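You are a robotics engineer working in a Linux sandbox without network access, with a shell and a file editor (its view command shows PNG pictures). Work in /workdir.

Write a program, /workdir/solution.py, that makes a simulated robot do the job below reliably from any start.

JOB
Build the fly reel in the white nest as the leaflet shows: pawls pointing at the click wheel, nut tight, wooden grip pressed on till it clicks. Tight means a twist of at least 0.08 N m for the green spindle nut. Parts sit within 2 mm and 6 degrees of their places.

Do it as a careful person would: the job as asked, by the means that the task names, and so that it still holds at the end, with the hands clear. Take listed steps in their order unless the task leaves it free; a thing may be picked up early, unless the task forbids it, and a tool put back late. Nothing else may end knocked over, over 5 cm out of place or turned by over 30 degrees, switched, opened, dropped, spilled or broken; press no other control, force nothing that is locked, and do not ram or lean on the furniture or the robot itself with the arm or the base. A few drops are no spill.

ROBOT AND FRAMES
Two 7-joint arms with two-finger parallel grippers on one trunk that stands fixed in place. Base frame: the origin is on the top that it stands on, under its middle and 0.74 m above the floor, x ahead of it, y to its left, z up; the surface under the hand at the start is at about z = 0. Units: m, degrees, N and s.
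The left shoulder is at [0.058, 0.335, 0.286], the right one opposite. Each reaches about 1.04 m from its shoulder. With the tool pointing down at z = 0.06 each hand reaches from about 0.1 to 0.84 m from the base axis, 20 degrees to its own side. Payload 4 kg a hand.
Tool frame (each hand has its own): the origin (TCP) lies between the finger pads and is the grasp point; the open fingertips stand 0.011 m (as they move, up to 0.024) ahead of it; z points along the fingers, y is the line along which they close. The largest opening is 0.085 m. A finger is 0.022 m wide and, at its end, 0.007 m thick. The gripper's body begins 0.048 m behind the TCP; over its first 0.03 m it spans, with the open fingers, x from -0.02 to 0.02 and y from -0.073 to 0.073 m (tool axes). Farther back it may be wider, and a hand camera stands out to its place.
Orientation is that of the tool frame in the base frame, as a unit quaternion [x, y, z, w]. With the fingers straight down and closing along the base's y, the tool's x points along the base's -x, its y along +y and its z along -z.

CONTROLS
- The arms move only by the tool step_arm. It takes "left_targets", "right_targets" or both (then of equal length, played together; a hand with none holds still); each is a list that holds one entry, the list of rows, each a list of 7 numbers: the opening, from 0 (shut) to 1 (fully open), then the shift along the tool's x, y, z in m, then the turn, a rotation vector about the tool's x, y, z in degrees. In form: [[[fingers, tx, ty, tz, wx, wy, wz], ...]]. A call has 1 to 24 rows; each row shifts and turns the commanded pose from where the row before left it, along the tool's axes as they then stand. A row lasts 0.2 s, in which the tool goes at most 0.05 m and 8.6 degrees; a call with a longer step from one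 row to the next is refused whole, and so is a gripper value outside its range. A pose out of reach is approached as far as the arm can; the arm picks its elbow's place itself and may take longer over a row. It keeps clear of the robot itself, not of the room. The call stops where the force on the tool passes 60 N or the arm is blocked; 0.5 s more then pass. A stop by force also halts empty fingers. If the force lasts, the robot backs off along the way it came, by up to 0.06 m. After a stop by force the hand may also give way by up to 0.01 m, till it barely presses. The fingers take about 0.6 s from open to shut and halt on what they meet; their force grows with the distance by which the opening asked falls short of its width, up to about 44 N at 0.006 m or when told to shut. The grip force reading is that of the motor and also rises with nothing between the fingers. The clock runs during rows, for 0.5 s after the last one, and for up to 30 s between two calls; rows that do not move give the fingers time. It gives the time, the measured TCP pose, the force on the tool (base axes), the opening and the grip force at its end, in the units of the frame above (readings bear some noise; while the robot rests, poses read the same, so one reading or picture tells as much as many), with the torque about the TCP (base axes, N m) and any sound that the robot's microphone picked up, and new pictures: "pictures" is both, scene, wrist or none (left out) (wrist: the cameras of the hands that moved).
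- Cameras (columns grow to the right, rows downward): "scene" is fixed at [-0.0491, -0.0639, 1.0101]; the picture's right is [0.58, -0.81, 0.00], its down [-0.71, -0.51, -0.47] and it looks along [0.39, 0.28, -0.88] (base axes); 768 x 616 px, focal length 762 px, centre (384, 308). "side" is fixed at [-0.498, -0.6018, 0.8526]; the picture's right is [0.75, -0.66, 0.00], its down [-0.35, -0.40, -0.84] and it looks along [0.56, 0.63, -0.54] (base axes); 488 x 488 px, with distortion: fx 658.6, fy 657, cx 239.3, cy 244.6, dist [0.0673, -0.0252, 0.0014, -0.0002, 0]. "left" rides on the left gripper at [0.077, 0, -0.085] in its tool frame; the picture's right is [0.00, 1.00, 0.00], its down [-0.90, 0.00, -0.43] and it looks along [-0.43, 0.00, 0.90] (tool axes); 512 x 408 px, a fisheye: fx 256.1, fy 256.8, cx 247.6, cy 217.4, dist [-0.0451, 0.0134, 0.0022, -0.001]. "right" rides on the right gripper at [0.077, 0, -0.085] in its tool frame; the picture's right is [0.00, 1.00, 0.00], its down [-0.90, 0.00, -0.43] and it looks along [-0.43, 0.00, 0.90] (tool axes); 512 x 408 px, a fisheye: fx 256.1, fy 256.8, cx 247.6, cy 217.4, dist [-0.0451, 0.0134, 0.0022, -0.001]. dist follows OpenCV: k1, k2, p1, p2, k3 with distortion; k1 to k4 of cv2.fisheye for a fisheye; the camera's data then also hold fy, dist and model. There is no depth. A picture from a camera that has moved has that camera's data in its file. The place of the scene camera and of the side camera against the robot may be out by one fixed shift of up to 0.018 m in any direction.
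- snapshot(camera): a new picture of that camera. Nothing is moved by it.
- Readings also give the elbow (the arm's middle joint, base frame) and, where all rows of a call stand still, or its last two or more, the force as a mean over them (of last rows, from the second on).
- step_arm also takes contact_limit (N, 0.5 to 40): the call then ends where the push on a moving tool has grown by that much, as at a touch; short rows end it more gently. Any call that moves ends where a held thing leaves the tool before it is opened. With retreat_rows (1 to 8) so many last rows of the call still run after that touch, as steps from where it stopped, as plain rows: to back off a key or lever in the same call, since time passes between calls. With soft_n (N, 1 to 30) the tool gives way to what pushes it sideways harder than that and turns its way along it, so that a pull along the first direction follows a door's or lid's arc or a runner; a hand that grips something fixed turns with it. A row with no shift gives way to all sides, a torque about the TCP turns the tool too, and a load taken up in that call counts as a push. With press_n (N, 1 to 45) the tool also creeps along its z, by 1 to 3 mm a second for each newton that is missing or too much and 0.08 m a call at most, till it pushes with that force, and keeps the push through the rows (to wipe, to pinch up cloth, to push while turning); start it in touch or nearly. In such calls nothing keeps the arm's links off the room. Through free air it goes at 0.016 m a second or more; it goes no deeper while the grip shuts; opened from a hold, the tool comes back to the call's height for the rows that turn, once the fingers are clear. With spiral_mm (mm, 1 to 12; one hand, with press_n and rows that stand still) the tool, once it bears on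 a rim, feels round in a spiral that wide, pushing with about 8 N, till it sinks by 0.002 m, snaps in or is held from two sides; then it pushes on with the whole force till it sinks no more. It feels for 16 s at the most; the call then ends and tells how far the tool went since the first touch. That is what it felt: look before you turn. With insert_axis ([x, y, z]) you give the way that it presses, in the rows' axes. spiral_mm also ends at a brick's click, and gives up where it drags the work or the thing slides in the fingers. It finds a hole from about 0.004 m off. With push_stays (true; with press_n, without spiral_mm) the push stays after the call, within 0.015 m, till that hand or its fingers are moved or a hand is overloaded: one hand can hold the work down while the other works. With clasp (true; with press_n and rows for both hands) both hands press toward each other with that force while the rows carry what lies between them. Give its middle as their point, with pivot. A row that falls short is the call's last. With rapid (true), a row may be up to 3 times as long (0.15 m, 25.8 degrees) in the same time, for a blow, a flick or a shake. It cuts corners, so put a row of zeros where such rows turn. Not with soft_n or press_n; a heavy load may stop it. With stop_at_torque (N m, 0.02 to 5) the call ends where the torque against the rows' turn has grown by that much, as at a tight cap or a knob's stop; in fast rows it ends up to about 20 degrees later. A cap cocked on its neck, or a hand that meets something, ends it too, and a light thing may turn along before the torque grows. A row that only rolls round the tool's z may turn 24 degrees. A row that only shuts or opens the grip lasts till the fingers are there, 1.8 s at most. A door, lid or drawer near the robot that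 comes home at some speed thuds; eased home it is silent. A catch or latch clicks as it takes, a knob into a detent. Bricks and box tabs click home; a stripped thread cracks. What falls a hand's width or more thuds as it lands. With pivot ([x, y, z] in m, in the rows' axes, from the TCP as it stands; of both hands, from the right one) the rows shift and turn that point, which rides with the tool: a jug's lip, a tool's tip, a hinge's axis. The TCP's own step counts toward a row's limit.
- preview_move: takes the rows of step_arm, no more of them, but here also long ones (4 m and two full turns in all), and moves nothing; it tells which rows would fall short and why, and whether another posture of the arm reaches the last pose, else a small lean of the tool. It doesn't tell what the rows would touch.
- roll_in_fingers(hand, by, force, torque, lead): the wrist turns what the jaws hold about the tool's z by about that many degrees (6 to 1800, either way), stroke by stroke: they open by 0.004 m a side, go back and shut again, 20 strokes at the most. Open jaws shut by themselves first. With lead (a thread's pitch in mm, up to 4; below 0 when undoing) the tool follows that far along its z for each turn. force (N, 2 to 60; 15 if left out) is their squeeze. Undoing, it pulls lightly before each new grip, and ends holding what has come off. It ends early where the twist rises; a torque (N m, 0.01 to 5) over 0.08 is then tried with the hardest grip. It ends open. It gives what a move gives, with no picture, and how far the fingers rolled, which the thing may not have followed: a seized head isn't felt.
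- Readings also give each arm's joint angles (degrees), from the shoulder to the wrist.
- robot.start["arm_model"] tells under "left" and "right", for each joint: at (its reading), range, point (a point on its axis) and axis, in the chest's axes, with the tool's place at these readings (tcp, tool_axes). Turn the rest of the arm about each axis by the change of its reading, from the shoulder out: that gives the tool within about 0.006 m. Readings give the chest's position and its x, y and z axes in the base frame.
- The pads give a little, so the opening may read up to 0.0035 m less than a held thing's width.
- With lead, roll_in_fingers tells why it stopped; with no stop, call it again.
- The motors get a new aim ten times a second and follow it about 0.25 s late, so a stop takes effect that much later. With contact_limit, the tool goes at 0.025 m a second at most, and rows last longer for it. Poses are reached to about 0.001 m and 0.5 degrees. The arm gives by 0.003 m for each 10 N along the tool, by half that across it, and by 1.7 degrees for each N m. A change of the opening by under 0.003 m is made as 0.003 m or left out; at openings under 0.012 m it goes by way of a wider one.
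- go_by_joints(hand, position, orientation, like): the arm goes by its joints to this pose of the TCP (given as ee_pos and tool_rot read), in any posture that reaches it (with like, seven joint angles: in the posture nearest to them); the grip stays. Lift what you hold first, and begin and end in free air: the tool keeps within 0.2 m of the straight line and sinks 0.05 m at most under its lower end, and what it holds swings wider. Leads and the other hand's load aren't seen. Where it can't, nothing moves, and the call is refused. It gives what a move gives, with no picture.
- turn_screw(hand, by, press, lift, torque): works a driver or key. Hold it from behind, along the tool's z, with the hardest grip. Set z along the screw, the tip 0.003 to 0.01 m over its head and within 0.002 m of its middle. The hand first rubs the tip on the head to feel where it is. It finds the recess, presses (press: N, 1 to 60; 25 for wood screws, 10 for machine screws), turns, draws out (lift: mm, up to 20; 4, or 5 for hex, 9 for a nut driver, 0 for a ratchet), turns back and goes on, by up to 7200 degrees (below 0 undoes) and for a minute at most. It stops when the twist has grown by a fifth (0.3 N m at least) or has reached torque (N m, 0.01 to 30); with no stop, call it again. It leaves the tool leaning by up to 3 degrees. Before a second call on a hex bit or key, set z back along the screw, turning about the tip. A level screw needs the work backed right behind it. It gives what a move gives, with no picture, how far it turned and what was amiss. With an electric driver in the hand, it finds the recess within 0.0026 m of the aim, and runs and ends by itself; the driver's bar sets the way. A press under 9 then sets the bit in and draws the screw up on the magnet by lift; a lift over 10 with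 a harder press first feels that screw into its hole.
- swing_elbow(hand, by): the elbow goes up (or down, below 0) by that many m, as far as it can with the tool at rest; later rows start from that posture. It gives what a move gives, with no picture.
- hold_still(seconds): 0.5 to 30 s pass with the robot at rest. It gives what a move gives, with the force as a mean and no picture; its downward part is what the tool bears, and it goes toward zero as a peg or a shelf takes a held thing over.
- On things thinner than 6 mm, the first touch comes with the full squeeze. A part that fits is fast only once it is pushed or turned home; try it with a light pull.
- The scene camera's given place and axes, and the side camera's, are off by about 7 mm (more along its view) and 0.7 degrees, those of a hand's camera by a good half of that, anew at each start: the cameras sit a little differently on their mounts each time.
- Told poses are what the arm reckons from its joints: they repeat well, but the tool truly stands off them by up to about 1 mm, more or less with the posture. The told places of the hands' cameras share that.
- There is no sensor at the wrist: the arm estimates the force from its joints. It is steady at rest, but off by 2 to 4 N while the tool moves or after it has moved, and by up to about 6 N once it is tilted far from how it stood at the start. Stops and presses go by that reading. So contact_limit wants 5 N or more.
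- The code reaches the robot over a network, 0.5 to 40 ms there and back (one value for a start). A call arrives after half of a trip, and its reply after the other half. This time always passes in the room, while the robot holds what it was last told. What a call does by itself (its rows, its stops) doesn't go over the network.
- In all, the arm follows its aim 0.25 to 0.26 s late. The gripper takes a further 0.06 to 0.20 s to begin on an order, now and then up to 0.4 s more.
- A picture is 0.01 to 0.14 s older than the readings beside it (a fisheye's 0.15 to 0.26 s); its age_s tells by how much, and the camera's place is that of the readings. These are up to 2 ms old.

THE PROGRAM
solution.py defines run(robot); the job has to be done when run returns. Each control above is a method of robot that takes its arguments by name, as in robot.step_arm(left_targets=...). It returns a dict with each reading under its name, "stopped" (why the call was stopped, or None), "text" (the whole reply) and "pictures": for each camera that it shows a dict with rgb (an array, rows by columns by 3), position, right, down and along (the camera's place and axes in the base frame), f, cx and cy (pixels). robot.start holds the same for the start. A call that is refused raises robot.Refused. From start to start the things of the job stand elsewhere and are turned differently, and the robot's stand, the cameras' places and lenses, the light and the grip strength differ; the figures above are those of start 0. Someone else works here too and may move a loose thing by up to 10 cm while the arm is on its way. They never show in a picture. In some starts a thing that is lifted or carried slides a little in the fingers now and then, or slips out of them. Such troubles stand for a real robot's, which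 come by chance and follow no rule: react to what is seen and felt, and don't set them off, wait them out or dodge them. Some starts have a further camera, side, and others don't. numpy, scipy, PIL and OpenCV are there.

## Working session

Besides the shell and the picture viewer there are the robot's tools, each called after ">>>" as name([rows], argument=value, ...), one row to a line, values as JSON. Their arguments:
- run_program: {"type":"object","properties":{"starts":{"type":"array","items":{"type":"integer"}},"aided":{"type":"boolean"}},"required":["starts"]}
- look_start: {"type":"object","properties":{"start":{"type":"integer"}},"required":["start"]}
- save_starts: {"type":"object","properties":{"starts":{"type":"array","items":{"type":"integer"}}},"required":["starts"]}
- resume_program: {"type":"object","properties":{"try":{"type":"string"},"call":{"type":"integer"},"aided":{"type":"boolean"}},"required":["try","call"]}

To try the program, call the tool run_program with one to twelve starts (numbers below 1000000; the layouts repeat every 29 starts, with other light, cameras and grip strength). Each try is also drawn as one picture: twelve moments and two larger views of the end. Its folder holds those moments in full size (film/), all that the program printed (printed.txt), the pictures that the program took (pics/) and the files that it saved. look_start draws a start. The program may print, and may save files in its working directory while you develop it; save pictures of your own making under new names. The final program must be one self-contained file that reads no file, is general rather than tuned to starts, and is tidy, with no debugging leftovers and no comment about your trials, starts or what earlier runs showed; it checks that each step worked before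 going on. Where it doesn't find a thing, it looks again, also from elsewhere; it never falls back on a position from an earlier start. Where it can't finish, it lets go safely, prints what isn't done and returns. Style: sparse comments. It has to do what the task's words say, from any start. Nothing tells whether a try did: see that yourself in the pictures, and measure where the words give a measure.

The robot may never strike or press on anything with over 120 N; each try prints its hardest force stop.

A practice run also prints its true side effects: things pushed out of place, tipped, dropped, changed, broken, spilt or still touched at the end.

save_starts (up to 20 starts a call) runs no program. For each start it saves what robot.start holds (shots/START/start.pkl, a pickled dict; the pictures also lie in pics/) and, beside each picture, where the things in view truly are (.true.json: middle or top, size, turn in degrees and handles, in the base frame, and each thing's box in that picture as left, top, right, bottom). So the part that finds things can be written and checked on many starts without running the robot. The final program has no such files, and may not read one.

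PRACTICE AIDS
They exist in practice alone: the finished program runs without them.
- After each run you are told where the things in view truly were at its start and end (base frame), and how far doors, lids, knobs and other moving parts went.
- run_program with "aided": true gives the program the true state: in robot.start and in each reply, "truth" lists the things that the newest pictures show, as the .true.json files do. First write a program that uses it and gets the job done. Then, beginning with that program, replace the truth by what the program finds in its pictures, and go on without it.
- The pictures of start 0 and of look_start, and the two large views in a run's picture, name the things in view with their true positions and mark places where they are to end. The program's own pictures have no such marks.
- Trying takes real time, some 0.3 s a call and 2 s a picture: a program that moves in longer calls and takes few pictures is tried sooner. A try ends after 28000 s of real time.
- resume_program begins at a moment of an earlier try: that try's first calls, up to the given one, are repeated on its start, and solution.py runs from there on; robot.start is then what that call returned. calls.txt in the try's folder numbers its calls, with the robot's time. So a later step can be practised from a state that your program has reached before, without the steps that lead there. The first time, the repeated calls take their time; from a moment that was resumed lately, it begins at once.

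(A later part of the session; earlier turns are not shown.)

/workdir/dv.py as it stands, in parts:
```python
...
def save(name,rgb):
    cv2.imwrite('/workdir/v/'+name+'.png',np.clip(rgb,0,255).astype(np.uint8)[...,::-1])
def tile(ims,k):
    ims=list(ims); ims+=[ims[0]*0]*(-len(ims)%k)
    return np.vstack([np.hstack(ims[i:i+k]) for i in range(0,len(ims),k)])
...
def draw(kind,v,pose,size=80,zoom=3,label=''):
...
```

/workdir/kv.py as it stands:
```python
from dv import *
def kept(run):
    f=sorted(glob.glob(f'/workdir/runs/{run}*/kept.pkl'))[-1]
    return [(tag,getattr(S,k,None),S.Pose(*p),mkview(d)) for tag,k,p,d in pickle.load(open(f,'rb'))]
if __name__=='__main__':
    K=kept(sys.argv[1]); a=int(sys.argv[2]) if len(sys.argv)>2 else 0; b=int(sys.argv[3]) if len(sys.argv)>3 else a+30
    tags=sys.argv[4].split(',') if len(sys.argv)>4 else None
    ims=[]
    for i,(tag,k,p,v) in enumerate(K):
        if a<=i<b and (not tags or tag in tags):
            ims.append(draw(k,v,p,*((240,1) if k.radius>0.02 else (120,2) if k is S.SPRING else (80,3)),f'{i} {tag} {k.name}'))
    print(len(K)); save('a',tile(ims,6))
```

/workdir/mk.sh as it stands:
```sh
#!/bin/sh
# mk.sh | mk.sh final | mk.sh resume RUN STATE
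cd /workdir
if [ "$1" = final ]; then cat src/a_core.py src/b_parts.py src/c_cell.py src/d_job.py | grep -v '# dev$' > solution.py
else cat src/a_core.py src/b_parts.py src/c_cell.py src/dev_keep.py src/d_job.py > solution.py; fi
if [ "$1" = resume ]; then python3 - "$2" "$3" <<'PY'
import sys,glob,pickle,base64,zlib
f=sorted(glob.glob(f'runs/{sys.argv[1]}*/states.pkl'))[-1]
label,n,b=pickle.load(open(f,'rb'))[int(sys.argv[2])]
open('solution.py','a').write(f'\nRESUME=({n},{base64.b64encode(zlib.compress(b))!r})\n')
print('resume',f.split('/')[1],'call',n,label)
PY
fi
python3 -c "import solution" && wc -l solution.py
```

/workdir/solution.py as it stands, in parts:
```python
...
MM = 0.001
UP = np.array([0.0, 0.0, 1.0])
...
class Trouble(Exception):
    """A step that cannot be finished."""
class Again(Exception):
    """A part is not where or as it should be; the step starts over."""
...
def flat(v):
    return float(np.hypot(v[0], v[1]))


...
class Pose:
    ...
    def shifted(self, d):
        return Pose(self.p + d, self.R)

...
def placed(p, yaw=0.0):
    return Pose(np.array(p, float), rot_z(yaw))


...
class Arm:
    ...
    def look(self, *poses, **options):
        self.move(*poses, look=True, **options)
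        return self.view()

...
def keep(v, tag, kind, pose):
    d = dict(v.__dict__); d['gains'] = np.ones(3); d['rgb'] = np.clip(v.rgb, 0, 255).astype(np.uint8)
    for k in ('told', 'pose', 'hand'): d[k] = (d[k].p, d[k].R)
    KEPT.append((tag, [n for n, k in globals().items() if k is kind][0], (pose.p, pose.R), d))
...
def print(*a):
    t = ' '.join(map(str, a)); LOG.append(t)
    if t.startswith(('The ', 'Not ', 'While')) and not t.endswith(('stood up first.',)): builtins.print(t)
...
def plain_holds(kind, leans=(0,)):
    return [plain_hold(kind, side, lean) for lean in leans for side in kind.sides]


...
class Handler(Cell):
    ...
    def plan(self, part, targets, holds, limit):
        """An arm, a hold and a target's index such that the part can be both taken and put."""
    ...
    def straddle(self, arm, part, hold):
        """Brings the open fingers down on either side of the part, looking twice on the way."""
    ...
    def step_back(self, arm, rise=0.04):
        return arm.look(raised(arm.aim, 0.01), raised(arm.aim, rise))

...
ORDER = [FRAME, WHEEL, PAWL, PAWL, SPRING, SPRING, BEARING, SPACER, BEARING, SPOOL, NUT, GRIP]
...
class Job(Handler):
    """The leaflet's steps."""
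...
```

>>> resume_program(try="065_start108", call=72, aided=true)

```text
start 108: the program ran to its end; ended at 1181 s after 345 calls; force stops 0; side effects: none; picture: runs/073_start108/film.png
truly, at the start (base frame, m): fly reel frame middle [0.394, 0.43, 0.031], turned 151.0 degrees; bronze click wheel middle [0.167, -0.003, 0.004], turned 32.0 degrees; red pawl middle [0.341, 0.082, 0.004], turned -21.0 degrees; pawl spring middle [0.452, 0.157, 0.004], turned -171.0 degrees; small spool bearing middle [0.17, 0.422, 0.004], turned -125.0 degrees; red pawl middle [0.095, -0.007, 0.004], turned 22.0 degrees; pawl spring middle [0.222, 0.067, 0.004], turned 172.0 degrees; small spool bearing middle [0.285, 0.358, 0.004], turned -8.0 degrees; brass bearing spacer middle [0.265, -0.004, 0.007], turned -121.0 degrees; fly reel spool middle [0.401, -0.024, 0.02], turned 110.0 degrees; green spindle nut middle [0.201, 0.128, 0.007], turned 4.0 degrees; wooden grip middle [0.244, 0.159, 0.007], turned 17.0 degrees; knurled rotor nut middle [0.365, -0.157, 0.007], turned -91.0 degrees; rusty bearing middle [0.295, -0.156, 0.006], turned -91.0 degrees; fly reel leaflet middle [0.602, 0.186, 0.133], turned -91.0 degrees; winged drag nut middle [0.415, -0.207, 0.01], turned -91.0 degrees
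truly, at the end (base frame, m): fly reel frame middle [0.337, 0.187, 0.037], turned -89.0 degrees; bronze click wheel middle [0.329, 0.187, 0.016], turned 77.0 degrees; red pawl middle [0.329, 0.208, 0.014], turned 92.0 degrees; pawl spring middle [0.326, 0.156, 0.014], turned 91.0 degrees; small spool bearing middle [0.17, 0.422, 0.004], turned -125.0 degrees; red pawl middle [0.329, 0.167, 0.014], turned -90.0 degrees; pawl spring middle [0.372, 0.442, 0.003], turned -116.0 degrees; small spool bearing middle [0.285, 0.358, 0.004], turned -8.0 degrees; brass bearing spacer middle [0.265, -0.004, 0.007], turned -121.0 degrees; fly reel spool middle [0.401, -0.024, 0.02], turned 110.0 degrees; green spindle nut middle [0.201, 0.128, 0.007], turned 4.0 degrees; wooden grip middle [0.244, 0.159, 0.007], turned 17.0 degrees; gear brush middle [0.105, 0.882, 0.045], turned -91.0 degrees; pink swab carton middle [0.104, 0.748, 0.031], turned -91.0 degrees; yellow grease jar middle [0.104, 0.823, 0.021], turned -91.0 degrees; green cleaner flask middle [0.105, 0.938, 0.04], turned -91.0 degrees
The lay: [('red pawl', 180)]
The lay: [('red pawl', 180)]
The lay: [('pawl spring', 90)]
The lay: [('pawl spring', 90)]
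The spring once more: it had to be tipped over first.
The spring once more: it had to be tipped over first.
The spring once more: it had to be tipped over first.
The spring once more: it had to be tipped over first.
The spring once more: it had to be tipped over first.
The spring once more: it had to be tipped over first.
The spring once more: it could not be gripped.
The spring once more: it had to be tipped over first.
The spring once more: it had to be tipped over first.
The spring once more: it had to be tipped over first.
The spring once more: it had to be tipped over first.
The spring once more: it could not be gripped.
The spring once more: it lay elsewhere.
The spring once more: it had to be tipped over first.
The spring once more: it had to be tipped over first.
The spring once more: it had to be tipped over first.
The spring once more: it had to be tipped over first.
The spring once more: it could not be gripped.
Not done: the spring could not be fitted. Still to fit: spring
The verdict: 11 seen; frame z 0.037 tilt 0 odd: [('red pawl', np.float64(0.4), 1.0, 180), ('pawl spring', np.float64(0.6), 0.0, 180), ('small spool bearing', np.float64(284.5), 0, 0), ('red pawl', np.float64(1.4), 1.0, 180), ('pawl spring', np.float64(227.6), 27.0, 90), ('small spool bearing', np.float64(177.7), 0, 0), ('brass bearing spacer', np.float64(203.1), 0, 0), ('fly reel spool', np.float64(223.8), 161.0, 0), ('green spindle nut', np.float64(152.7), 0, 0), ('wooden grip', np.float64(102.0), 0, 86)]
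```

```bash
cd /workdir && cat > x_tip.py <<'E'
ORDER[6:]=[]
VAR=[(0.006,0,[(5,0),(7,1.1),(9,2.2),(11,3.3),(13,4.4),(15,5.5),(18,5.5)]),
     (0.009,0,[(5,0),(7,0),(9,0),(11,0),(13,0),(15,0),(18,0)]),
     (0.008,0,[(5,0),(7,.5),(9,1),(11,1.5),(13,2),(15,2),(18,2)]),
     (0.008,0.008,[(5,0),(7,.5),(9,1),(11,1.5),(13,2),(15,2),(18,2)])]
def tip_over(self, part):
    if not VAR: raise Trouble('end')
    z0,y0,path=VAR.pop(0)
    ends, holds = [part.pose @ placed([x, 0, 0]) for x in (0.018, -0.018)], plain_holds(replace(part.kind, hold_z=z0,hold_y=y0))
    arm, hold, i = self.plan(part, ends, holds, 10)
    self.straddle(arm, part, hold); part.failed.clear()
    start, ahead = arm.aim, part.pose.R[:, 0] * (-1) ** i
    out=[]
    for x,z in path:
        v=arm.look(start.shifted((x * ahead + z * UP) * MM),step=0.001); keep(v,'tip',part.kind,part.pose)
        t=min((t for t in v.truth if t['name']=='pawl spring'),key=lambda t:flat(np.array(t['centre'])-part.pose.p))
        out.append((round(float((v.hand.p-start.p)@ahead)*1000,1),round(float(v.hand.p[2])*1000-24,1),t['yaw'],t['tilt']))
    print('The tip',out)
    self.step_back(arm); self.parts=[]
    raise Again('x first')
Job.tip_over=tip_over
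E
./mk.sh resume 073_start108 2; cat x_tip.py >> solution.py
```

```text
resume 073_start108 call 169 spring
1793 solution.py
```

>>> resume_program(try="073_start108", call=169, aided=true)

```text
start 108: the program ran to its end; ended at 739 s after 138 calls; force stops 0; side effects: none; picture: runs/074_start108/film.png
truly, at the start (base frame, m): fly reel frame middle [0.394, 0.43, 0.031], turned 151.0 degrees; bronze click wheel middle [0.167, -0.003, 0.004], turned 32.0 degrees; red pawl middle [0.341, 0.082, 0.004], turned -21.0 degrees; pawl spring middle [0.452, 0.157, 0.004], turned -171.0 degrees; small spool bearing middle [0.17, 0.422, 0.004], turned -125.0 degrees; red pawl middle [0.095, -0.007, 0.004], turned 22.0 degrees; pawl spring middle [0.222, 0.067, 0.004], turned 172.0 degrees; small spool bearing middle [0.285, 0.358, 0.004], turned -8.0 degrees; brass bearing spacer middle [0.265, -0.004, 0.007], turned -121.0 degrees; fly reel spool middle [0.401, -0.024, 0.02], turned 110.0 degrees; green spindle nut middle [0.201, 0.128, 0.007], turned 4.0 degrees; wooden grip middle [0.244, 0.159, 0.007], turned 17.0 degrees; knurled rotor nut middle [0.365, -0.157, 0.007], turned -91.0 degrees; rusty bearing middle [0.295, -0.156, 0.006], turned -91.0 degrees; fly reel leaflet middle [0.602, 0.186, 0.133], turned -91.0 degrees; winged drag nut middle [0.415, -0.207, 0.01], turned -91.0 degrees
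truly, at the end (base frame, m): fly reel frame middle [0.337, 0.188, 0.037], turned -89.0 degrees; bronze click wheel middle [0.329, 0.188, 0.016], turned 77.0 degrees; red pawl middle [0.329, 0.208, 0.014], turned 92.0 degrees; pawl spring middle [0.326, 0.156, 0.014], turned 90.0 degrees; small spool bearing middle [0.17, 0.422, 0.004], turned -125.0 degrees; red pawl middle [0.329, 0.167, 0.014], turned -90.0 degrees; pawl spring middle [0.332, 0.219, 0.014], turned -90.0 degrees; small spool bearing middle [0.285, 0.358, 0.004], turned -8.0 degrees; brass bearing spacer middle [0.265, -0.004, 0.007], turned -121.0 degrees; fly reel spool middle [0.401, -0.024, 0.02], turned 110.0 degrees; green spindle nut middle [0.201, 0.128, 0.007], turned 4.0 degrees; wooden grip middle [0.244, 0.159, 0.007], turned 17.0 degrees; gear brush middle [0.105, 0.882, 0.045], turned -91.0 degrees; pink swab carton middle [0.104, 0.748, 0.031], turned -91.0 degrees; yellow grease jar middle [0.104, 0.823, 0.021], turned -91.0 degrees; green cleaner flask middle [0.105, 0.938, 0.04], turned -91.0 degrees
The tip [(5.0, 6.0, -10.0, 90), (6.5, 7.5, -11.0, 90), (8.9, 8.3, 41.0, 99), (10.9, 9.4, 59.0, 109), (12.9, 11.7, 63.0, 115), (15.1, 12.6, 66.0, 122), (17.7, 12.5, 74.0, 180)]
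The spring once more: x first.
The tip [(4.8, 8.6, -144.0, 90), (7.8, 8.7, -143.0, 90), (9.0, 8.9, -142.0, 90), (10.6, 8.7, -141.0, 90), (13.8, 8.8, -138.0, 90), (14.9, 8.6, -137.0, 90), (17.9, 8.6, -135.0, 90)]
The spring once more: x first.
The tip [(4.7, 8.6, -135.0, 90), (7.3, 9.7, -134.0, 90), (9.2, 10.1, -134.0, 90), (10.8, 10.5, -159.0, 93), (13.1, 11.0, 155.0, 109), (15.9, 10.9, 148.0, 124), (18.0, 11.1, 146.0, 180)]
The spring once more: x first.
The fly reel is built.
The verdict: 11 seen; frame z 0.037 tilt 0 odd: [('red pawl', np.float64(1.1), 1.0, 180), ('pawl spring', np.float64(0.7), 1.0, 180), ('small spool bearing', np.float64(283.7), 0, 0), ('red pawl', np.float64(0.5), 1.0, 180), ('pawl spring', np.float64(0.5), 1.0, 180), ('small spool bearing', np.float64(176.8), 0, 0), ('brass bearing spacer', np.float64(204.0), 0, 0), ('fly reel spool', np.float64(224.7), 161.0, 0), ('green spindle nut', np.float64(153.1), 0, 0), ('wooden grip', np.float64(101.9), 0, 86)]
```

```bash
cd /workdir && python3 - <<'E'
from kv import *
K=kept('074')
ims=[draw(k,v,p,120,2,f'{i} {tag}') for i,(tag,k,p,v) in enumerate(K) if tag=='tip']
print(len(ims)); save('a',tile(ims[:28],7))
E
```

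```text
21
```

View /workdir/v/a.png

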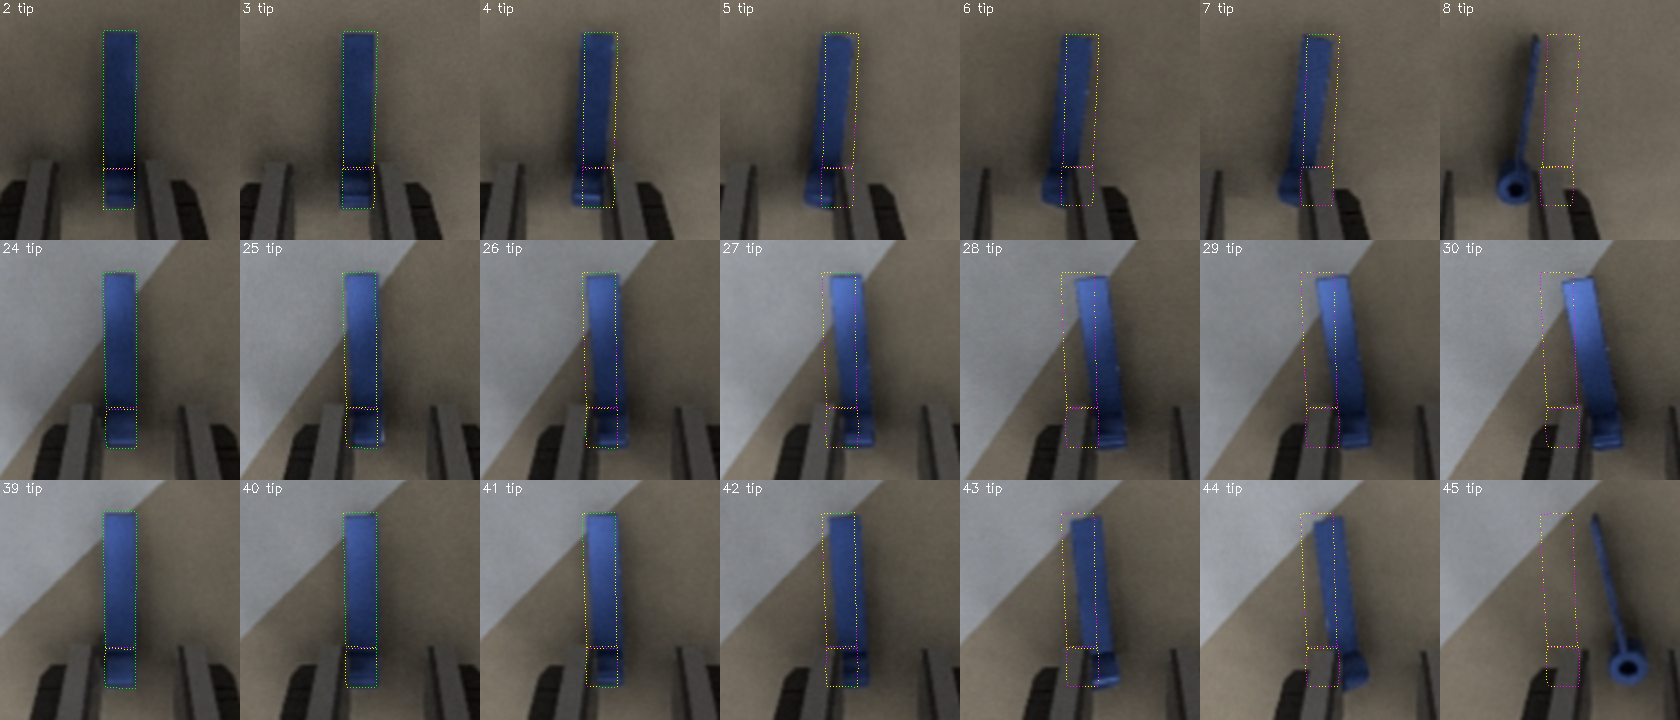

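```bash
cd /workdir && cat mk.sh && wc -l src/*.py && cat x_tip.py && cat x_lay.py
```

```text
#!/bin/sh
# mk.sh | mk.sh final | mk.sh resume RUN STATE
cd /workdir
if [ "$1" = final ]; then cat src/a_core.py src/b_parts.py src/c_cell.py src/d_job.py | grep -v '# dev$' > solution.py
else cat src/a_core.py src/b_parts.py src/c_cell.py src/dev_keep.py src/d_job.py > solution.py; fi
if [ "$1" = resume ]; then python3 - "$2" "$3" <<'PY'
import sys,glob,pickle,base64,zlib
f=sorted(glob.glob(f'runs/{sys.argv[1]}*/states.pkl'))[-1]
label,n,b=pickle.load(open(f,'rb'))[int(sys.argv[2])]
open('solution.py','a').write(f'\nRESUME=({n},{base64.b64encode(zlib.compress(b))!r})\n')
print('resume',f.split('/')[1],'call',n,label)
PY
fi
python3 -c "import solution" && wc -l solution.py
  419 src/a_core.py
  337 src/b_parts.py
  310 src/c_cell.py
  651 src/d_job.py
   38 src/dev_exp.py
   74 src/dev_keep.py
   15 src/dev_survey.py
 1844 total
ORDER[6:]=[]
VAR=[(0.006,0,[(5,0),(7,1.1),(9,2.2),(11,3.3),(13,4.4),(15,5.5),(18,5.5)]),
     (0.009,0,[(5,0),(7,0),(9,0),(11,0),(13,0),(15,0),(18,0)]),
     (0.008,0,[(5,0),(7,.5),(9,1),(11,1.5),(13,2),(15,2),(18,2)]),
     (0.008,0.008,[(5,0),(7,.5),(9,1),(11,1.5),(13,2),(15,2),(18,2)])]
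def tip_over(self, part):
    if not VAR: raise Trouble('end')
    z0,y0,path=VAR.pop(0)
    ends, holds = [part.pose @ placed([x, 0, 0]) for x in (0.018, -0.018)], plain_holds(replace(part.kind, hold_z=z0,hold_y=y0))
    arm, hold, i = self.plan(part, ends, holds, 10)
    self.straddle(arm, part, hold); part.failed.clear()
    start, ahead = arm.aim, part.pose.R[:, 0] * (-1) ** i
    out=[]
    for x,z in path:
        v=arm.look(start.shifted((x * ahead + z * UP) * MM),step=0.001); keep(v,'tip',part.kind,part.pose)
        t=min((t for t in v.truth if t['name']=='pawl spring'),key=lambda t:flat(np.array(t['centre'])-part.pose.p))
        out.append((round(float((v.hand.p-start.p)@ahead)*1000,1),round(float(v.hand.p[2])*1000-24,1),t['yaw'],t['tilt']))
    print('The tip',out)
    self.step_back(arm); self.parts=[]
    raise Again('x first')
Job.tip_over=tip_over
ORDER[6:]=[]
_build=Job.build
def build(self):
    for part in list(self.parts):
        if part.kind in PINNED:
          try:
            k=part.kind; along=k.points[:,0]
            way=replace(k,hold_back=0.0,width=np.ptp(along),hold_x=(along.min()+along.max())/2,hold_z=0.002)
            for side,sg in ((90,1),(270,-1)):
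                hold=plain_hold(way,side,35); hold.cost=0
                Rx=Rotation.from_rotvec([sg*math.radians(78),0,0]).as_matrix()
                tilt=Pose(-UP*(k.points@Rx.T)[:,2].min(),Rx)
                targets=[s@tilt for s in self.free_spots(part)]
                plan=self.plan(part,targets,[hold],10)
                if plan: break
            else:
                print('The lay: no plan'); continue
            arm,hold,i=plan
            self.take(arm,part,hold)
            self.carry(raised(targets[i],0.02)); self.lower(raised(targets[i],-0.002),5); self.let_go(0.012); self.step_back(arm)
            part.pose=placed(at_height(targets[i].p,0),targets[i].yaw)
            print('The lay:',[(t['name'],t['tilt']) for t in arm.reply['truth'] if 'pawl' in t['name'] and flat(np.array(t['centre'])-part.pose.p)<0.035])
          except Again as why: print('The lay failed',why)
    self.fallen|={'pawl','spring'}; self.parts=[]
    _build(self)
Job.build=build
```

```bash
cd /workdir && sed -n 1,520p src/d_job.py
```

```text
TOUCH = 7
LEANS = (0, -15, 15, -30, 30, -45, 45)


@dataclass
class Hold:
    """The hand's pose in a part's axes, the width between the fingers, and how unhandy that is."""
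    pose: Pose
    width: float
    cost: float = 0.0
    room: float = 0.012

    @property
    def opening(self):
        return self.width + self.room


@dataclass
class Grasp:
    """A part in the fingers, with its pose in the hand's axes."""
    arm: Arm
    part: Part
    held: Pose
    width: float


def plain_hold(kind, side, lean):
    """A leaning hand takes the part near the fingertips' low corner."""
    pose = hand_pose([0, 0, 0], side, lean)
    low = 1.0 if lean >= 0 else -1.0
    z = kind.hold_z if not lean or kind.hold_z > 0.01 else 0.0013
    corner = [kind.hold_x, kind.hold_y, z] + low * toward(side) * max(0.011 * (1 - abs(lean) / 35), -0.002)
    corner -= kind.hold_back * toward(side) * np.sign(toward(side)[0]) * (not lean)
    cost = abs(lean) / 15 + abs(wrap(side - kind.sides[0])) / 200 * (len(kind.sides) < 24)
    return Hold(pose.shifted(corner - pose @ [0.011 * low, 0, tip_reach(kind.width)]), kind.width, cost)


def plain_holds(kind, leans=(0,)):
    return [plain_hold(kind, side, lean) for lean in leans for side in kind.sides]


def tilted(hold, lean):
    """The hold with the hand tipped a little about the fingertips' edge, which helps at the ends of the arm's reach."""
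    edge = UP * (hold.pose.p[2] - tip_reach(hold.width))
    turn = Rotation.from_rotvec(math.radians(lean) * hold.pose.R[:, 1]).as_matrix()
    return replace(hold, pose=Pose(edge, turn) @ hold.pose.shifted(-edge), cost=hold.cost + 3)


def spare_holds(kind):
    """Holds that are good enough to get a part out of a tight place: leaning, off centre, high, narrow or elsewhere on it."""
    small, along = kind.radius < 0.02, kind.points[:, 0]
    sides = (0, 15, -15, 30, -30) if kind is PAWL else kind.sides
    ways = [replace(kind, hold_back=0.0, sides=sorted({(side + turn) % 360 for side in sides for turn in (0, 180)}))]
    if small and kind.turns and 90 not in kind.sides:
        ways.append(replace(ways[0], width=np.ptp(along), hold_x=(along.min() + along.max()) / 2, hold_y=0.0, hold_z=0.002,
                            sides=(90, 270)))
    if kind is SPRING:
        ways += [replace(kind, width=0.0016, hold_x=x * MM, hold_z=0.002, sides=(0, 180)) for x in (15, 25, 32, 38)]
    holds = []
    for way in ways:
        variants = [(hold, x, z) for hold in plain_holds(way) for x in (0, -0.007, 0.007) for z in {0, max(0, 0.0055 - way.hold_z)}]
        variants += itertools.product(plain_holds(way, LEANS[1:] if small else LEANS[1:5]), [0], {0, 0.003 * kind.turns * small})
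        for (hold, x, z), room in itertools.product(variants, (0.012, 0.004)):
            cost = hold.cost + 200 * abs(x) + 1000 * z + 400 * (0.012 - room) + (way is not ways[0]) + 3 * (way.width > 0.04)
            holds.append(Hold(raised(hold.pose @ placed([x, 0, 0]), z), hold.width, cost, room))
    return holds


def carry_height(kind):
    return TRAVEL_Z + max(0.0, kind.hold_z - 0.005)


class Handler(Cell):
    """Picks parts up, carries them and puts them down."""

    def __init__(self, robot):
        super().__init__(robot)
        self.grasp = None

    def options(self, arm, part, targets, holds, limit):
        """Holds and targets for this arm, the handiest first."""
        points = self.obstacles(part)
        away = np.linalg.norm((points - part.pose.p)[:, :2], axis=1)
        neighbours = points[(away > part.kind.radius) & (away < 0.06)]
        picks = []
        for hold in holds:
            pick = part.pose @ hold.pose
            tried = sum(np.linalg.norm(pick.p - old.p) < 0.006 and np.trace(pick.R.T @ old.R) > 2.95 for old in part.failed)
            pinched = between_fingers(pick, hold.opening, neighbours)
            picks.append((hold.cost + 4 * tried + 10 * pinched + self.awkward(arm, pick, hold.opening, points), hold))
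        found = []
        for cost, hold in sorted((pick for pick in picks if pick[0] < limit), key=lambda pick: pick[0])[:24]:
            twist = arm.twist(part.pose @ hold.pose)
            cost += abs(twist - arm.twist(arm.aim)) / 600
            puts = [cost + self.awkward(arm, put, hold.width + 0.006, points) + abs(arm.twist(put) - twist) / 300
                    for put in (target @ hold.pose for target in targets)]
            handy = [i for i in np.argsort(puts)[:3] if puts[i] < limit]
            found += [(puts[handy[0]] + 1.5 * arm.parked, hold, handy)] if handy else []
        return sorted(found, key=lambda option: option[0])

    def workable(self, arm, part, targets, options):
        """The first of the options that the arm can go through."""
        height = carry_height(part.kind)
        for cost, hold, handy in options:
            arm.opening = hold.opening
            pick = part.pose @ hold.pose
            way = self.route(arm, pick, height)
            for i in handy if arm.can_follow(way) else []:
                if arm.can_follow(way + self.route(arm, targets[i] @ hold.pose, height, pick)):
                    print('plan', part.kind.name, arm.side, np.round(hand_angles(pick)), np.round(hand_angles(targets[i] @ hold.pose)), hold.pose.p * 1000, round(hold.width * 1000), round(cost, 1), np.round(arm.joints))  # dev
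                    return arm, hold, i
        return None

    def plan(self, part, targets, holds, limit):
        """An arm, a hold and a target's index such that the part can be both taken and put."""
        options = {arm: self.options(arm, part, targets, holds, limit) for arm in self.arms}
        for arm in sorted(filter(options.get, self.arms), key=lambda arm: options[arm][0][0]):
            self.use(arm)
            found = self.workable(arm, part, targets, options[arm])
            if not found and arm.pose.p[2] < 0.3:
                self.stand_by(arm)
                found = self.workable(arm, part, targets, options[arm])
            if found:
                return found
        return None

    def lose(self, part, why, fell=True):
        self.grasp = None
        self.parts = []
        if fell or part.failed:
            self.fallen.add(part.kind.name)
        raise Again(why)

    def straddle(self, arm, part, hold):
        """Brings the open fingers down on either side of the part, looking twice on the way."""
        kind, expected = part.kind, part.pose
        arm.opening = hold.width + 0.012
        seen = []
        for near in (False, True):
            pick = part.pose @ hold.pose
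            view = (arm.look(raised(pick, kind.bulk[:, 2].max() - kind.hold_z + 0.008), contact_limit=TOUCH) if near else
                    self.travel(arm, overhead(pick, carry_height(kind)), carry_height(kind)))
            seen.append(self.find_again(part, view, near))
            keep(view, 'take', part.kind, part.pose)  # dev
            if near and not seen[-1]:
                self.mirages += [] if seen[0] else [part]
                self.lose(part, 'it was not where it had been seen', False)
            if not kind.turns:
                part.pose = placed(part.pose.p, expected.yaw)
            if part.kind is not kind or flat(part.pose.p - expected.p) > 0.008 or abs(wrap(part.pose.yaw - expected.yaw)) > 20:
                part.haunts.append(Part(kind, expected))
                raise Again('it lay elsewhere')
        pick = part.pose @ hold.pose
        part.failed.append(pick)
        if hold.opening < arm.opening:
            arm.jaws(hold.opening)
        arm.move(Pose(at_height(pick.p, arm.aim.p[2]), pick.R), pick, step=0.004, contact_limit=TOUCH)
        lag = arm.pose.p[2] - pick.p[2]
        if abs(lag) > 0.0006 and not arm.reply['stopped'] and arm.force[2] < 2.5:
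            arm.move(raised(arm.aim, -lag), contact_limit=TOUCH)
        print('  down', (arm.pose.p - pick.p) * 1000, bool(arm.reply['stopped']), arm.force)  # dev
        if arm.pose.p[2] > pick.p[2] + 0.002:
            raise Again('the fingers met something')

    def take(self, arm, part, hold):
        """Grips the part where it lies and notes its pose in the hand's axes."""
        self.straddle(arm, part, hold)
        arm.jaws(0.0, look=True)
        view = arm.view()
        pose, score = self.fit_held(part, view, part.pose, 0.003)
        keep(view, 'closed', part.kind, pose)  # dev
        held = view.hand.inv() @ pose
        print('  closed', arm.width, round(score, 2), (hold.pose @ held).p * 1000, round((hold.pose @ held).yaw, 1))  # dev
        if abs(arm.width - hold.width) > min(0.0022, 0.7 * hold.width) or score < 0.08:
            arm.jaws(hold.opening)
            raise Again('the fingers did not get it')
        part.pose, part.score = pose, score
        part.failed.pop()
        part.haunts.clear()
        self.grasp = Grasp(arm, part, held, hold.width)

    def fit_held(self, part, view, expected, span):
        near, far = (fit(part.kind, [view], expected, reach, 10, backlit=True) for reach in (0.0004, span))
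        pose, score = far if far[1] > 1.25 * near[1] + 0.02 else near
        return unturned(pose, expected) if part.kind is PAWL else pose, score

    def check_width(self):
        arm = self.grasp.arm
        if arm.width < self.grasp.width - 0.005 or 'left the tool' in str(arm.reply['stopped']):
            self.lose(self.grasp.part, 'it slipped out of the fingers')

    def check_hold(self, view):
        """Looks at how the part sits in the fingers; gives less than 1 if it has stayed put."""
        part, held = self.grasp.part, self.grasp.held
        pose, score = self.fit_held(part, view, view.hand @ held, 0.006)
        keep(view, 'hover', part.kind, pose)  # dev
        now = view.hand.inv() @ pose
        slid = held.inv() @ now
        print('  carried', self.grasp.arm.width, round(score, 2), slid.p * 1000, round(slid.yaw, 1))  # dev
        self.check_width()
        amiss = max(flat(slid.p) / (0.0012 + 0.02 * part.kind.radius), abs(slid.yaw) / 8,
                    min(0.45 * part.score, 0.2) / max(score, 0.01))
        if amiss < 1:
            self.grasp.held = now
        return amiss

    def carry(self, over):
        """Takes the held part to this pose and gives the picture from there."""
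        arm, part = self.grasp.arm, self.grasp.part
        goal, height = over @ self.grasp.held.inv(), carry_height(part.kind)
        arm.move(raised(arm.aim, 0.012), step=0.006)
        self.check_width()
        there = arm.move(*self.route(arm, goal, height), look=True)
        self.check_width()
        return arm.view() if there else self.travel(arm, goal, height)

    def carry_firmly(self, over):
        part, view = self.grasp.part, self.carry(over)
        # A slide that shows again after a fresh grip is more likely a trick of the light.
        if self.check_hold(view) > 1 + part.slides:
            part.slides += 1
            raise Again('it slid in the fingers')
        return view

    def lower(self, pose, touch=TOUCH):
        """Lowers the held part towards the pose till it touches; gives how far above the pose it stopped."""
        arm = self.grasp.arm
        goal = pose @ self.grasp.held.inv()
        arm.move(Pose(at_height(goal.p, arm.aim.p[2] - 0.002), goal.R), rest=1)
        arm.move(goal, step=0.003, contact_limit=touch)
        print('  lowered', (arm.pose.p - goal.p) * 1000, bool(arm.reply['stopped']), arm.force, arm.heard)  # dev
        self.check_width()
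        return arm.pose.p[2] - goal.p[2]

    def settle(self, arm, goal, mark):
        """Sets the hand right on the goal, going by a part in view. The joints move by jerks, so aims round it are tried."""
        arm.move(raised(goal, 0.003), step=0.003, rest=1)
        tips, shift, lags = UP * tip_reach(arm.width), np.zeros(3), []
        for k in range(30):
            view = arm.look(goal.shifted(shift), loaded=True)
            seen = polish(mark.kind, view, fit(mark.kind, [view], mark.pose, 0.0015)[0])
            off = view.hand @ tips - goal @ tips - seen.p + mark.pose.p
            if flat(off) < (0.25 + 0.01 * k) * MM:
                break
            lags.append(off - shift)
            shift = 0.5 * MM * (toward(137.5 * k) + k % 3 * UP) - np.mean(lags, axis=0)
        print('   settle', k, off * 1000)  # dev

    def let_go(self, room=0.006):
        arm = self.grasp.arm
        arm.ease()
        arm.jaws(self.grasp.width + room)
        self.grasp = None

    def step_back(self, arm, rise=0.04):
        return arm.look(raised(arm.aim, 0.01), raised(arm.aim, rise))

    def set_down(self, target, kind=None):
        """Stands the held part on the table; kind and target tell how it stands there."""
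        arm, part = self.grasp.arm, self.grasp.part
        self.check_hold(self.carry(raised(target, 0.02)))
        self.lower(raised(target, -0.003), 5)
        self.let_go()
        part.kind, part.pose = (kind, placed(at_height(target @ (UP * part.kind.radius), 0))) if kind else (part.kind, target)
        view = self.step_back(arm)
        keep(view, 'down', part.kind, part.pose)  # dev
        if not self.find_again(part, view, not kind):
            self.lose(part, 'it did not stay where it was put')

    def free_spots(self, part):
        """Poses on clear table, in easy reach of both arms if that can be."""
        points = np.vstack([self.obstacles(part), self.around])
        points = points[points[:, 2] < 0.07, :2]
        spots = self.nest @ block(range(-200, 101, 15), range(-270, 271, 15), [0])
        room = cKDTree(points).query(spots[:, :2])[0] - part.kind.extent
        arms = sum(np.abs(np.linalg.norm((spots - arm.shoulder)[:, :2], axis=1) - 0.48) < 0.19 for arm in self.arms)
        good = (room > 0.012) & (arms > 0) & (np.abs(self.nest.inv() @ spots).max(1) > 0.07)
        for post in self.posts:
            good &= np.linalg.norm((spots - post)[:, :2], axis=1) > 0.19
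        cost = (np.linalg.norm(spots - part.pose.p, axis=1) + np.linalg.norm(spots - self.nest.p, axis=1)
                - 5 * np.minimum(room, 0.045) - 0.3 * arms)
        chosen = []
        for p in spots[good][cost[good].argsort()]:
            if len(chosen) < 5 and all(flat(p - other) > 0.05 for other in chosen):
                chosen.append(p)
        return [placed(p, yaw) for p in chosen for yaw in range(0, 360, 30)]

    def set_aside(self):
        """Puts the held part down on clear table, or else back where it came from."""
        arm, part, hold = self.grasp.arm, self.grasp.part, self.grasp.held.inv()
        points, height = self.obstacles(part), carry_height(part.kind)
        cost = lambda spot_: (self.awkward(arm, spot_ @ hold, self.grasp.width + 0.012, points) + 10 * flat(spot_.p - arm.aim.p)
                              + abs(arm.twist(spot_ @ hold) - arm.twist(arm.aim)) / 300)
        handy = [spot_ for spot_ in sorted(self.free_spots(part), key=cost)[:6] if cost(spot_) < 20]
        self.set_down(next((spot_ for spot_ in handy if arm.can_follow(self.route(arm, spot_ @ hold, height))), part.pose))

    def fetch(self, part, targets, holds):
        """Brings a part that lies awkwardly to a clear spot from which one of the holds takes it to a target."""
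        points = self.obstacles(part)
        puts = [(hold.cost + min(self.awkward(arm, target @ hold.pose, hold.width + 0.006, points) for target in targets),
                 arm, hold) for arm in self.arms for hold in holds]
        least = min(put[0] for put in puts)
        spots = [spot_ for spot_ in self.free_spots(part) if all(flat(spot_.p - old) > 0.02 for old in part.stops)
                 and any(cost < least + 2 and self.awkward(arm, spot_ @ hold.pose, hold.opening, points) < 1
                         for cost, arm, hold in puts)]
        plan = spots and self.plan(part, spots, spare_holds(part.kind), 20)
        if not plan and self.mistaken(part):
            raise Trouble(f'the {part.kind.name} lies out of reach')
        if not plan:
            self.mirages.append(part)
            self.lose(part, 'it seemed to lie out of reach', False)
        arm, hold, i = plan
        self.take(arm, part, hold)
        self.set_down(spots[i])
        part.stops.append(part.pose.p)
        raise Again('it had to be moved first')

    def pick_for(self, part, targets, holds=None):
        """Takes the part in a way that suits one of the targets; gives that target's index."""
        holds = holds or plain_holds(part.kind)
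        arm, hold, i = not self.perched(part) and self.plan(part, targets, holds, 10) or self.fetch(part, targets, holds)
        self.take(arm, part, hold)
        return i

    def stand_up(self, part):
        kind = part.kind
        lean, shift, turn, result = kind.righting
        tilt = Pose(-UP * (kind.points @ rot_y(-turn).T)[:, 2].min(), rot_y(-turn))
        targets = [spot_ @ tilt for spot_ in self.free_spots(part)]
        hold = plain_hold(replace(kind, hold_x=kind.hold_x + shift), kind.sides[0], lean)
        self.set_down(targets[self.pick_for(part, targets, [replace(hold, cost=1.5)])], result)
        raise Again('it had to be stood up first')

    def tip_over(self, part):
        """Pushes a pawl or spring that lies on its side over onto its face, with a finger that rises as it goes."""
        ends, holds = [part.pose @ placed([x, 0, 0]) for x in (0.018, -0.018)], plain_holds(replace(part.kind, hold_z=0.006))
        arm, hold, i = not self.perched(part) and self.plan(part, ends, holds, 10) or self.fetch(part, ends, holds)
        self.straddle(arm, part, hold)
        start, ahead = arm.aim, part.pose.R[:, 0] * (-1) ** i
        arm.move(*(start.shifted((x * ahead + z * UP) * MM) for x, z in ((5, 0), (15, 5.5), (18, 5.5))),
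                 step=0.001, contact_limit=TOUCH)
        part.kind, part.pose = AS_LAID_OUT[part.kind.name], part.pose.shifted(0.01 * ahead) @ placed([0, 0, 0], 90)
        view = self.step_back(arm)
        keep(view, 'down', part.kind, part.pose)  # dev
        if not self.find_again(part, view):
            self.lose(part, 'it got away')
        raise Again('it had to be tipped over first')

    def poise(self, arm, top, gap):
        """Brings the fingertips, this far apart, just over the height top."""
        arm.move(Pose(at_height(arm.aim.p, top + tip_reach(gap) + 0.003), arm.aim.R))
        arm.spread(gap)

    def drag_round(self, arm, top, pivot, by):
        """Turns a part about an upright axis by the friction of the shut fingertips on its top."""
        touch = Pose(top + UP * tip_reach(0.0), arm.aim.R)
        arm.jaws(0.0)
        arm.move(raised(touch, 0.02), raised(touch, 0.004))
        arm.move(raised(touch, -0.0025), step=0.002, contact_limit=12)
        print('  touched', (arm.pose.p - touch.p) * 1000, bool(arm.reply['stopped']), arm.force)  # dev
        n = math.ceil(abs(by) / 5)
        arm.move(*(placed(pivot, by * (k + 1) / n) @ placed(-pivot) @ arm.aim for k in range(n)), rest=2, loaded=True)


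ORDER = [FRAME, WHEEL, PAWL, PAWL, SPRING, SPRING, BEARING, SPACER, BEARING, SPOOL, NUT, GRIP]

# Heights over the frame's underside, and for the grip over the spool's.
SPINDLE_TOP = 60.6 * MM
PIN_TOP = 13.5 * MM
STACK = {1: 5.3 * MM, 6: 12.5 * MM, 7: 20.5 * MM, 8: 34.5 * MM, 9: 15 * MM}
HUB_TOP = 36 * MM
SPOOL_TURN = -90
NUT_START, NUT_SEAT = 58.5 * MM, 52.7 * MM
GRIP_SEAT, GRIP_PIN_TOP = 27.5 * MM, 40 * MM
PINNED = {kind: [place, HALF_TURN @ place]
          for kind, place in ((PAWL, placed(PAWL_PIN + UP * FLOOR, 90)), (SPRING, placed(SPRING_POST + UP * FLOOR)))}
NARROW = 3.3 * MM  # how far the fingers can open between a pawl and the pins beside it


def any_turn(p):
    return [placed(p, yaw) for yaw in range(0, 360, 15)]


class Job(Handler):
    """The leaflet's steps."""

    def locate(self, base, view):
        """Updates the pose of the frame or the spool, unless it is mostly hidden."""
        pose, score = fit(base.kind, [view], base.pose, 0.003, 2 if base.kind is FRAME else 12)
        keep(view, 'base', base.kind, pose)  # dev
        print('  base', (base.pose.inv() @ pose).p[:2] * 1000, round(wrap(pose.yaw - base.pose.yaw), 2), round(score, 2))  # dev
        if score > 0.17:
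            # Against the small parts, the frame's outline fits a little too far from the camera.
            base.pose = pose.shifted(0.0007 * toward(hand_angles(view.hand)[0])) if base.kind is FRAME else pin_side(view, pose)

    def deeper(self, part):
        """A pawl or spring is taken lower if it got away or fell; upside down, its upper edge gives no hold."""
        return 0.002 * (part.kind in PINNED and (part.kind.name in self.fallen or bool(part.failed)))

    def bring(self, part, base, places, tip):
        """Fetches a part and holds it over the pin whose tip is at this height; gives its place there."""
        guided = {PAWL: 0.005, SPRING: 0.003}.get(part.kind, MM) + self.deeper(part)
        holds = plain_holds(replace(part.kind, hold_z=part.kind.hold_z - self.deeper(part)))
        holds += [tilted(hold, lean) for hold in holds for lean in (-6, 6) if part.kind in PINNED]
        place = places[self.pick_for(part, [raised(base.pose @ place, guided) for place in places], holds)]
        view = self.carry_firmly(raised(base.pose @ place, tip - place.p[2] + 0.012))
        if part.kind is not SPOOL:
            before = base.pose @ place.p
            self.locate(base, view)
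            if flat(base.pose @ place.p - before) > 0.012:
                raise Again('its pin is elsewhere')
        return place

    def thread(self, part, base, places, tip, drop=-0.002):
        """Lowers a part over its pin; gives its place and how far above it it stopped."""
        place = self.bring(part, base, places, tip)
        arm, seat, missed = self.grasp.arm, base.pose @ place, tip - place.p[2] - 0.0025
        arm.heard = ''
        high = self.lower(raised(seat, drop)) + drop
        if high > (0.02 if part.kind is SPOOL else missed):
            arm.feel_round()
            self.check_width()
            high = (arm.pose @ self.grasp.held).p[2] - seat.p[2]
            if high > missed:
                raise Again('it missed its pin')
            arm.move(raised(arm.aim, drop - high), step=0.003, contact_limit=TOUCH)
            high = (arm.pose @ self.grasp.held).p[2] - seat.p[2]
        return place, high

    def inspect(self, part, base, place, view):
        """Finds the part that was put at this place; gives how far off it is, in m and degrees."""
        part.pose, part.score = fit(part.kind, [view], base.pose @ place, 0.003, 15)
        if part.kind.sharp:
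            part.pose = polish(part.kind, view, part.pose)
        off = (base.pose @ place).inv() @ part.pose
        keep(view, 'placed', part.kind, part.pose)  # dev
        print('  placed', off.p[:2] * 1000, round(off.yaw, 1), round(part.score, 2))  # dev
        return (flat(off.p), off.yaw) if part.score > 0.5 * part.kind.least else (math.inf, 0.0)

    def put_frame(self, part):
        self.pick_for(part, [self.nest @ placed(SEAT)], plain_holds(FRAME, LEANS[:5]))
        arm, seat = self.grasp.arm, self.nest @ placed(SEAT)
        self.carry_firmly(raised(seat, 0.025))
        if self.lower(raised(seat, -0.003)) > 0.0055:
            raise Again('it met the pegs')
        self.let_go()
        off, turn = self.inspect(part, Part(FRAME, self.nest), placed(SEAT), self.step_back(arm, 0.05))
        if off > 0.002 or abs(turn) > 4:
            raise Again('it did not settle between the pegs')

    def press_home(self, arm, part, seat, high):
        """Pushes a part down the spindle with a fingertip on either side; gives how far above its seat it ends."""
        top = seat.p[2] + (HUB_TOP if part.kind is SPOOL else part.kind.top)
        for _ in range(4):
            self.poise(arm, top + high, np.clip(part.kind.width - 0.006, 0.01, 0.014))
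            missing = arm.press(top, lambda missing, gain, push: missing < 0.0013 and gain < MM and push > 12)
            arm.jaws(part.kind.width + 0.008, look=True)
            if missing < 0.002:
                return missing
            pose, score = fit(part.kind, [arm.view()], raised(seat, missing), 0.003)
            across = arm.aim.R[:, 1]
            print('  stuck', (pose.p - arm.aim.p) @ arm.aim.R * 1000, score)  # dev
            arm.move(raised(arm.aim, 0.003))
            if score > 0.5 * part.kind.least:
                arm.move(arm.aim.shifted(across * (across @ (pose.p - arm.aim.p))))
        raise Trouble(f'the {part.kind.name} stays {missing / MM:.0f} mm above its seat')

    def put_on_spindle(self, part):
        frame, seat = self.built[0], UP * STACK[len(self.built)]
        place, high = self.thread(part, frame, [placed(seat, SPOOL_TURN)] if part.kind is SPOOL else any_turn(seat), SPINDLE_TOP)
        arm, tight = self.grasp.arm, high > 0.0015
        if tight and part.kind is BEARING:
            # Started while it is still held, it does not cock on the spindle.
            deepest = arm.aim.p[2] - 0.015
            arm.press((frame.pose @ seat)[2] + 0.006, lambda missing, gain, push: missing < 0 or arm.aim.p[2] < deepest)
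        self.let_go()
        if tight or part.kind is BEARING:
            high = self.press_home(arm, part, frame.pose @ place, max(high, 0))
        view = self.step_back(arm, 0.1 - arm.aim.p[2] + 0.02 * (part.kind is SPOOL))
        if part.kind is not SPOOL:
            self.locate(frame, view)
        seen = self.inspect(part, frame, place, view)[0] < 0.004
        if high < -0.003 or not (seen or part.kind in (BEARING, SPACER)):
            self.lose(part, 'it is not on the spindle')
        if not seen:
            part.pose = frame.pose @ place

    def put_on_pin(self, part):
        frame = self.built[0]
        places = [place for place in PINNED[part.kind]
                  if all(flat((frame.pose @ place).p - other.pose.p) > 0.005 for other in self.built)]
        place, _ = self.thread(part, frame, places, PIN_TOP, self.deeper(part) + (0.0005 if part.kind is PAWL else 0.002))
        arm = self.grasp.arm
        self.let_go(NARROW if part.kind is PAWL else 0.006)
        view = self.step_back(arm, 0.095 - arm.aim.p[2])
        self.locate(frame, view)
        off, turn = self.inspect(part, frame, place, view)
        if off > 0.0028:
            self.lose(part, 'it is not on its pin')
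        if abs(self.aim_pawl(part, place, turn) if part.kind is PAWL else turn) > 4:
            raise Again('it does not point the right way')

    def aim_pawl(self, pawl, place, turn):
        """Turns a pawl on its pin with the fingertips' corners till it points at the wheel; gives how far it is off."""
        frame = self.built[0]
        holds = [Hold(raised(plain_hold(PAWL, side, 30 if side > 90 else -30).pose, 0.003), PAWL.width, room=0.005)
                 for side in (165, 180, 150, 195, -25, 25)]
        for _ in range(3):
            plan = abs(turn) > 3 and self.plan(pawl, [frame.pose @ place], holds, 20)
            if not plan:
                break
            arm, hold, _ = plan
            self.travel(arm, overhead(pawl.pose @ hold.pose, TRAVEL_Z))
            self.inspect(pawl, frame, place, arm.look(raised(pawl.pose @ hold.pose, 0.012), contact_limit=TOUCH))
            pick = pawl.pose @ hold.pose
            self.settle(arm, raised(pick, 0.006), pawl)
            arm.move(pick, step=0.003, contact_limit=TOUCH)
            print('  regrip', (arm.pose.p - pick.p) * 1000, bool(arm.reply['stopped']), arm.force, arm.width)  # dev
```

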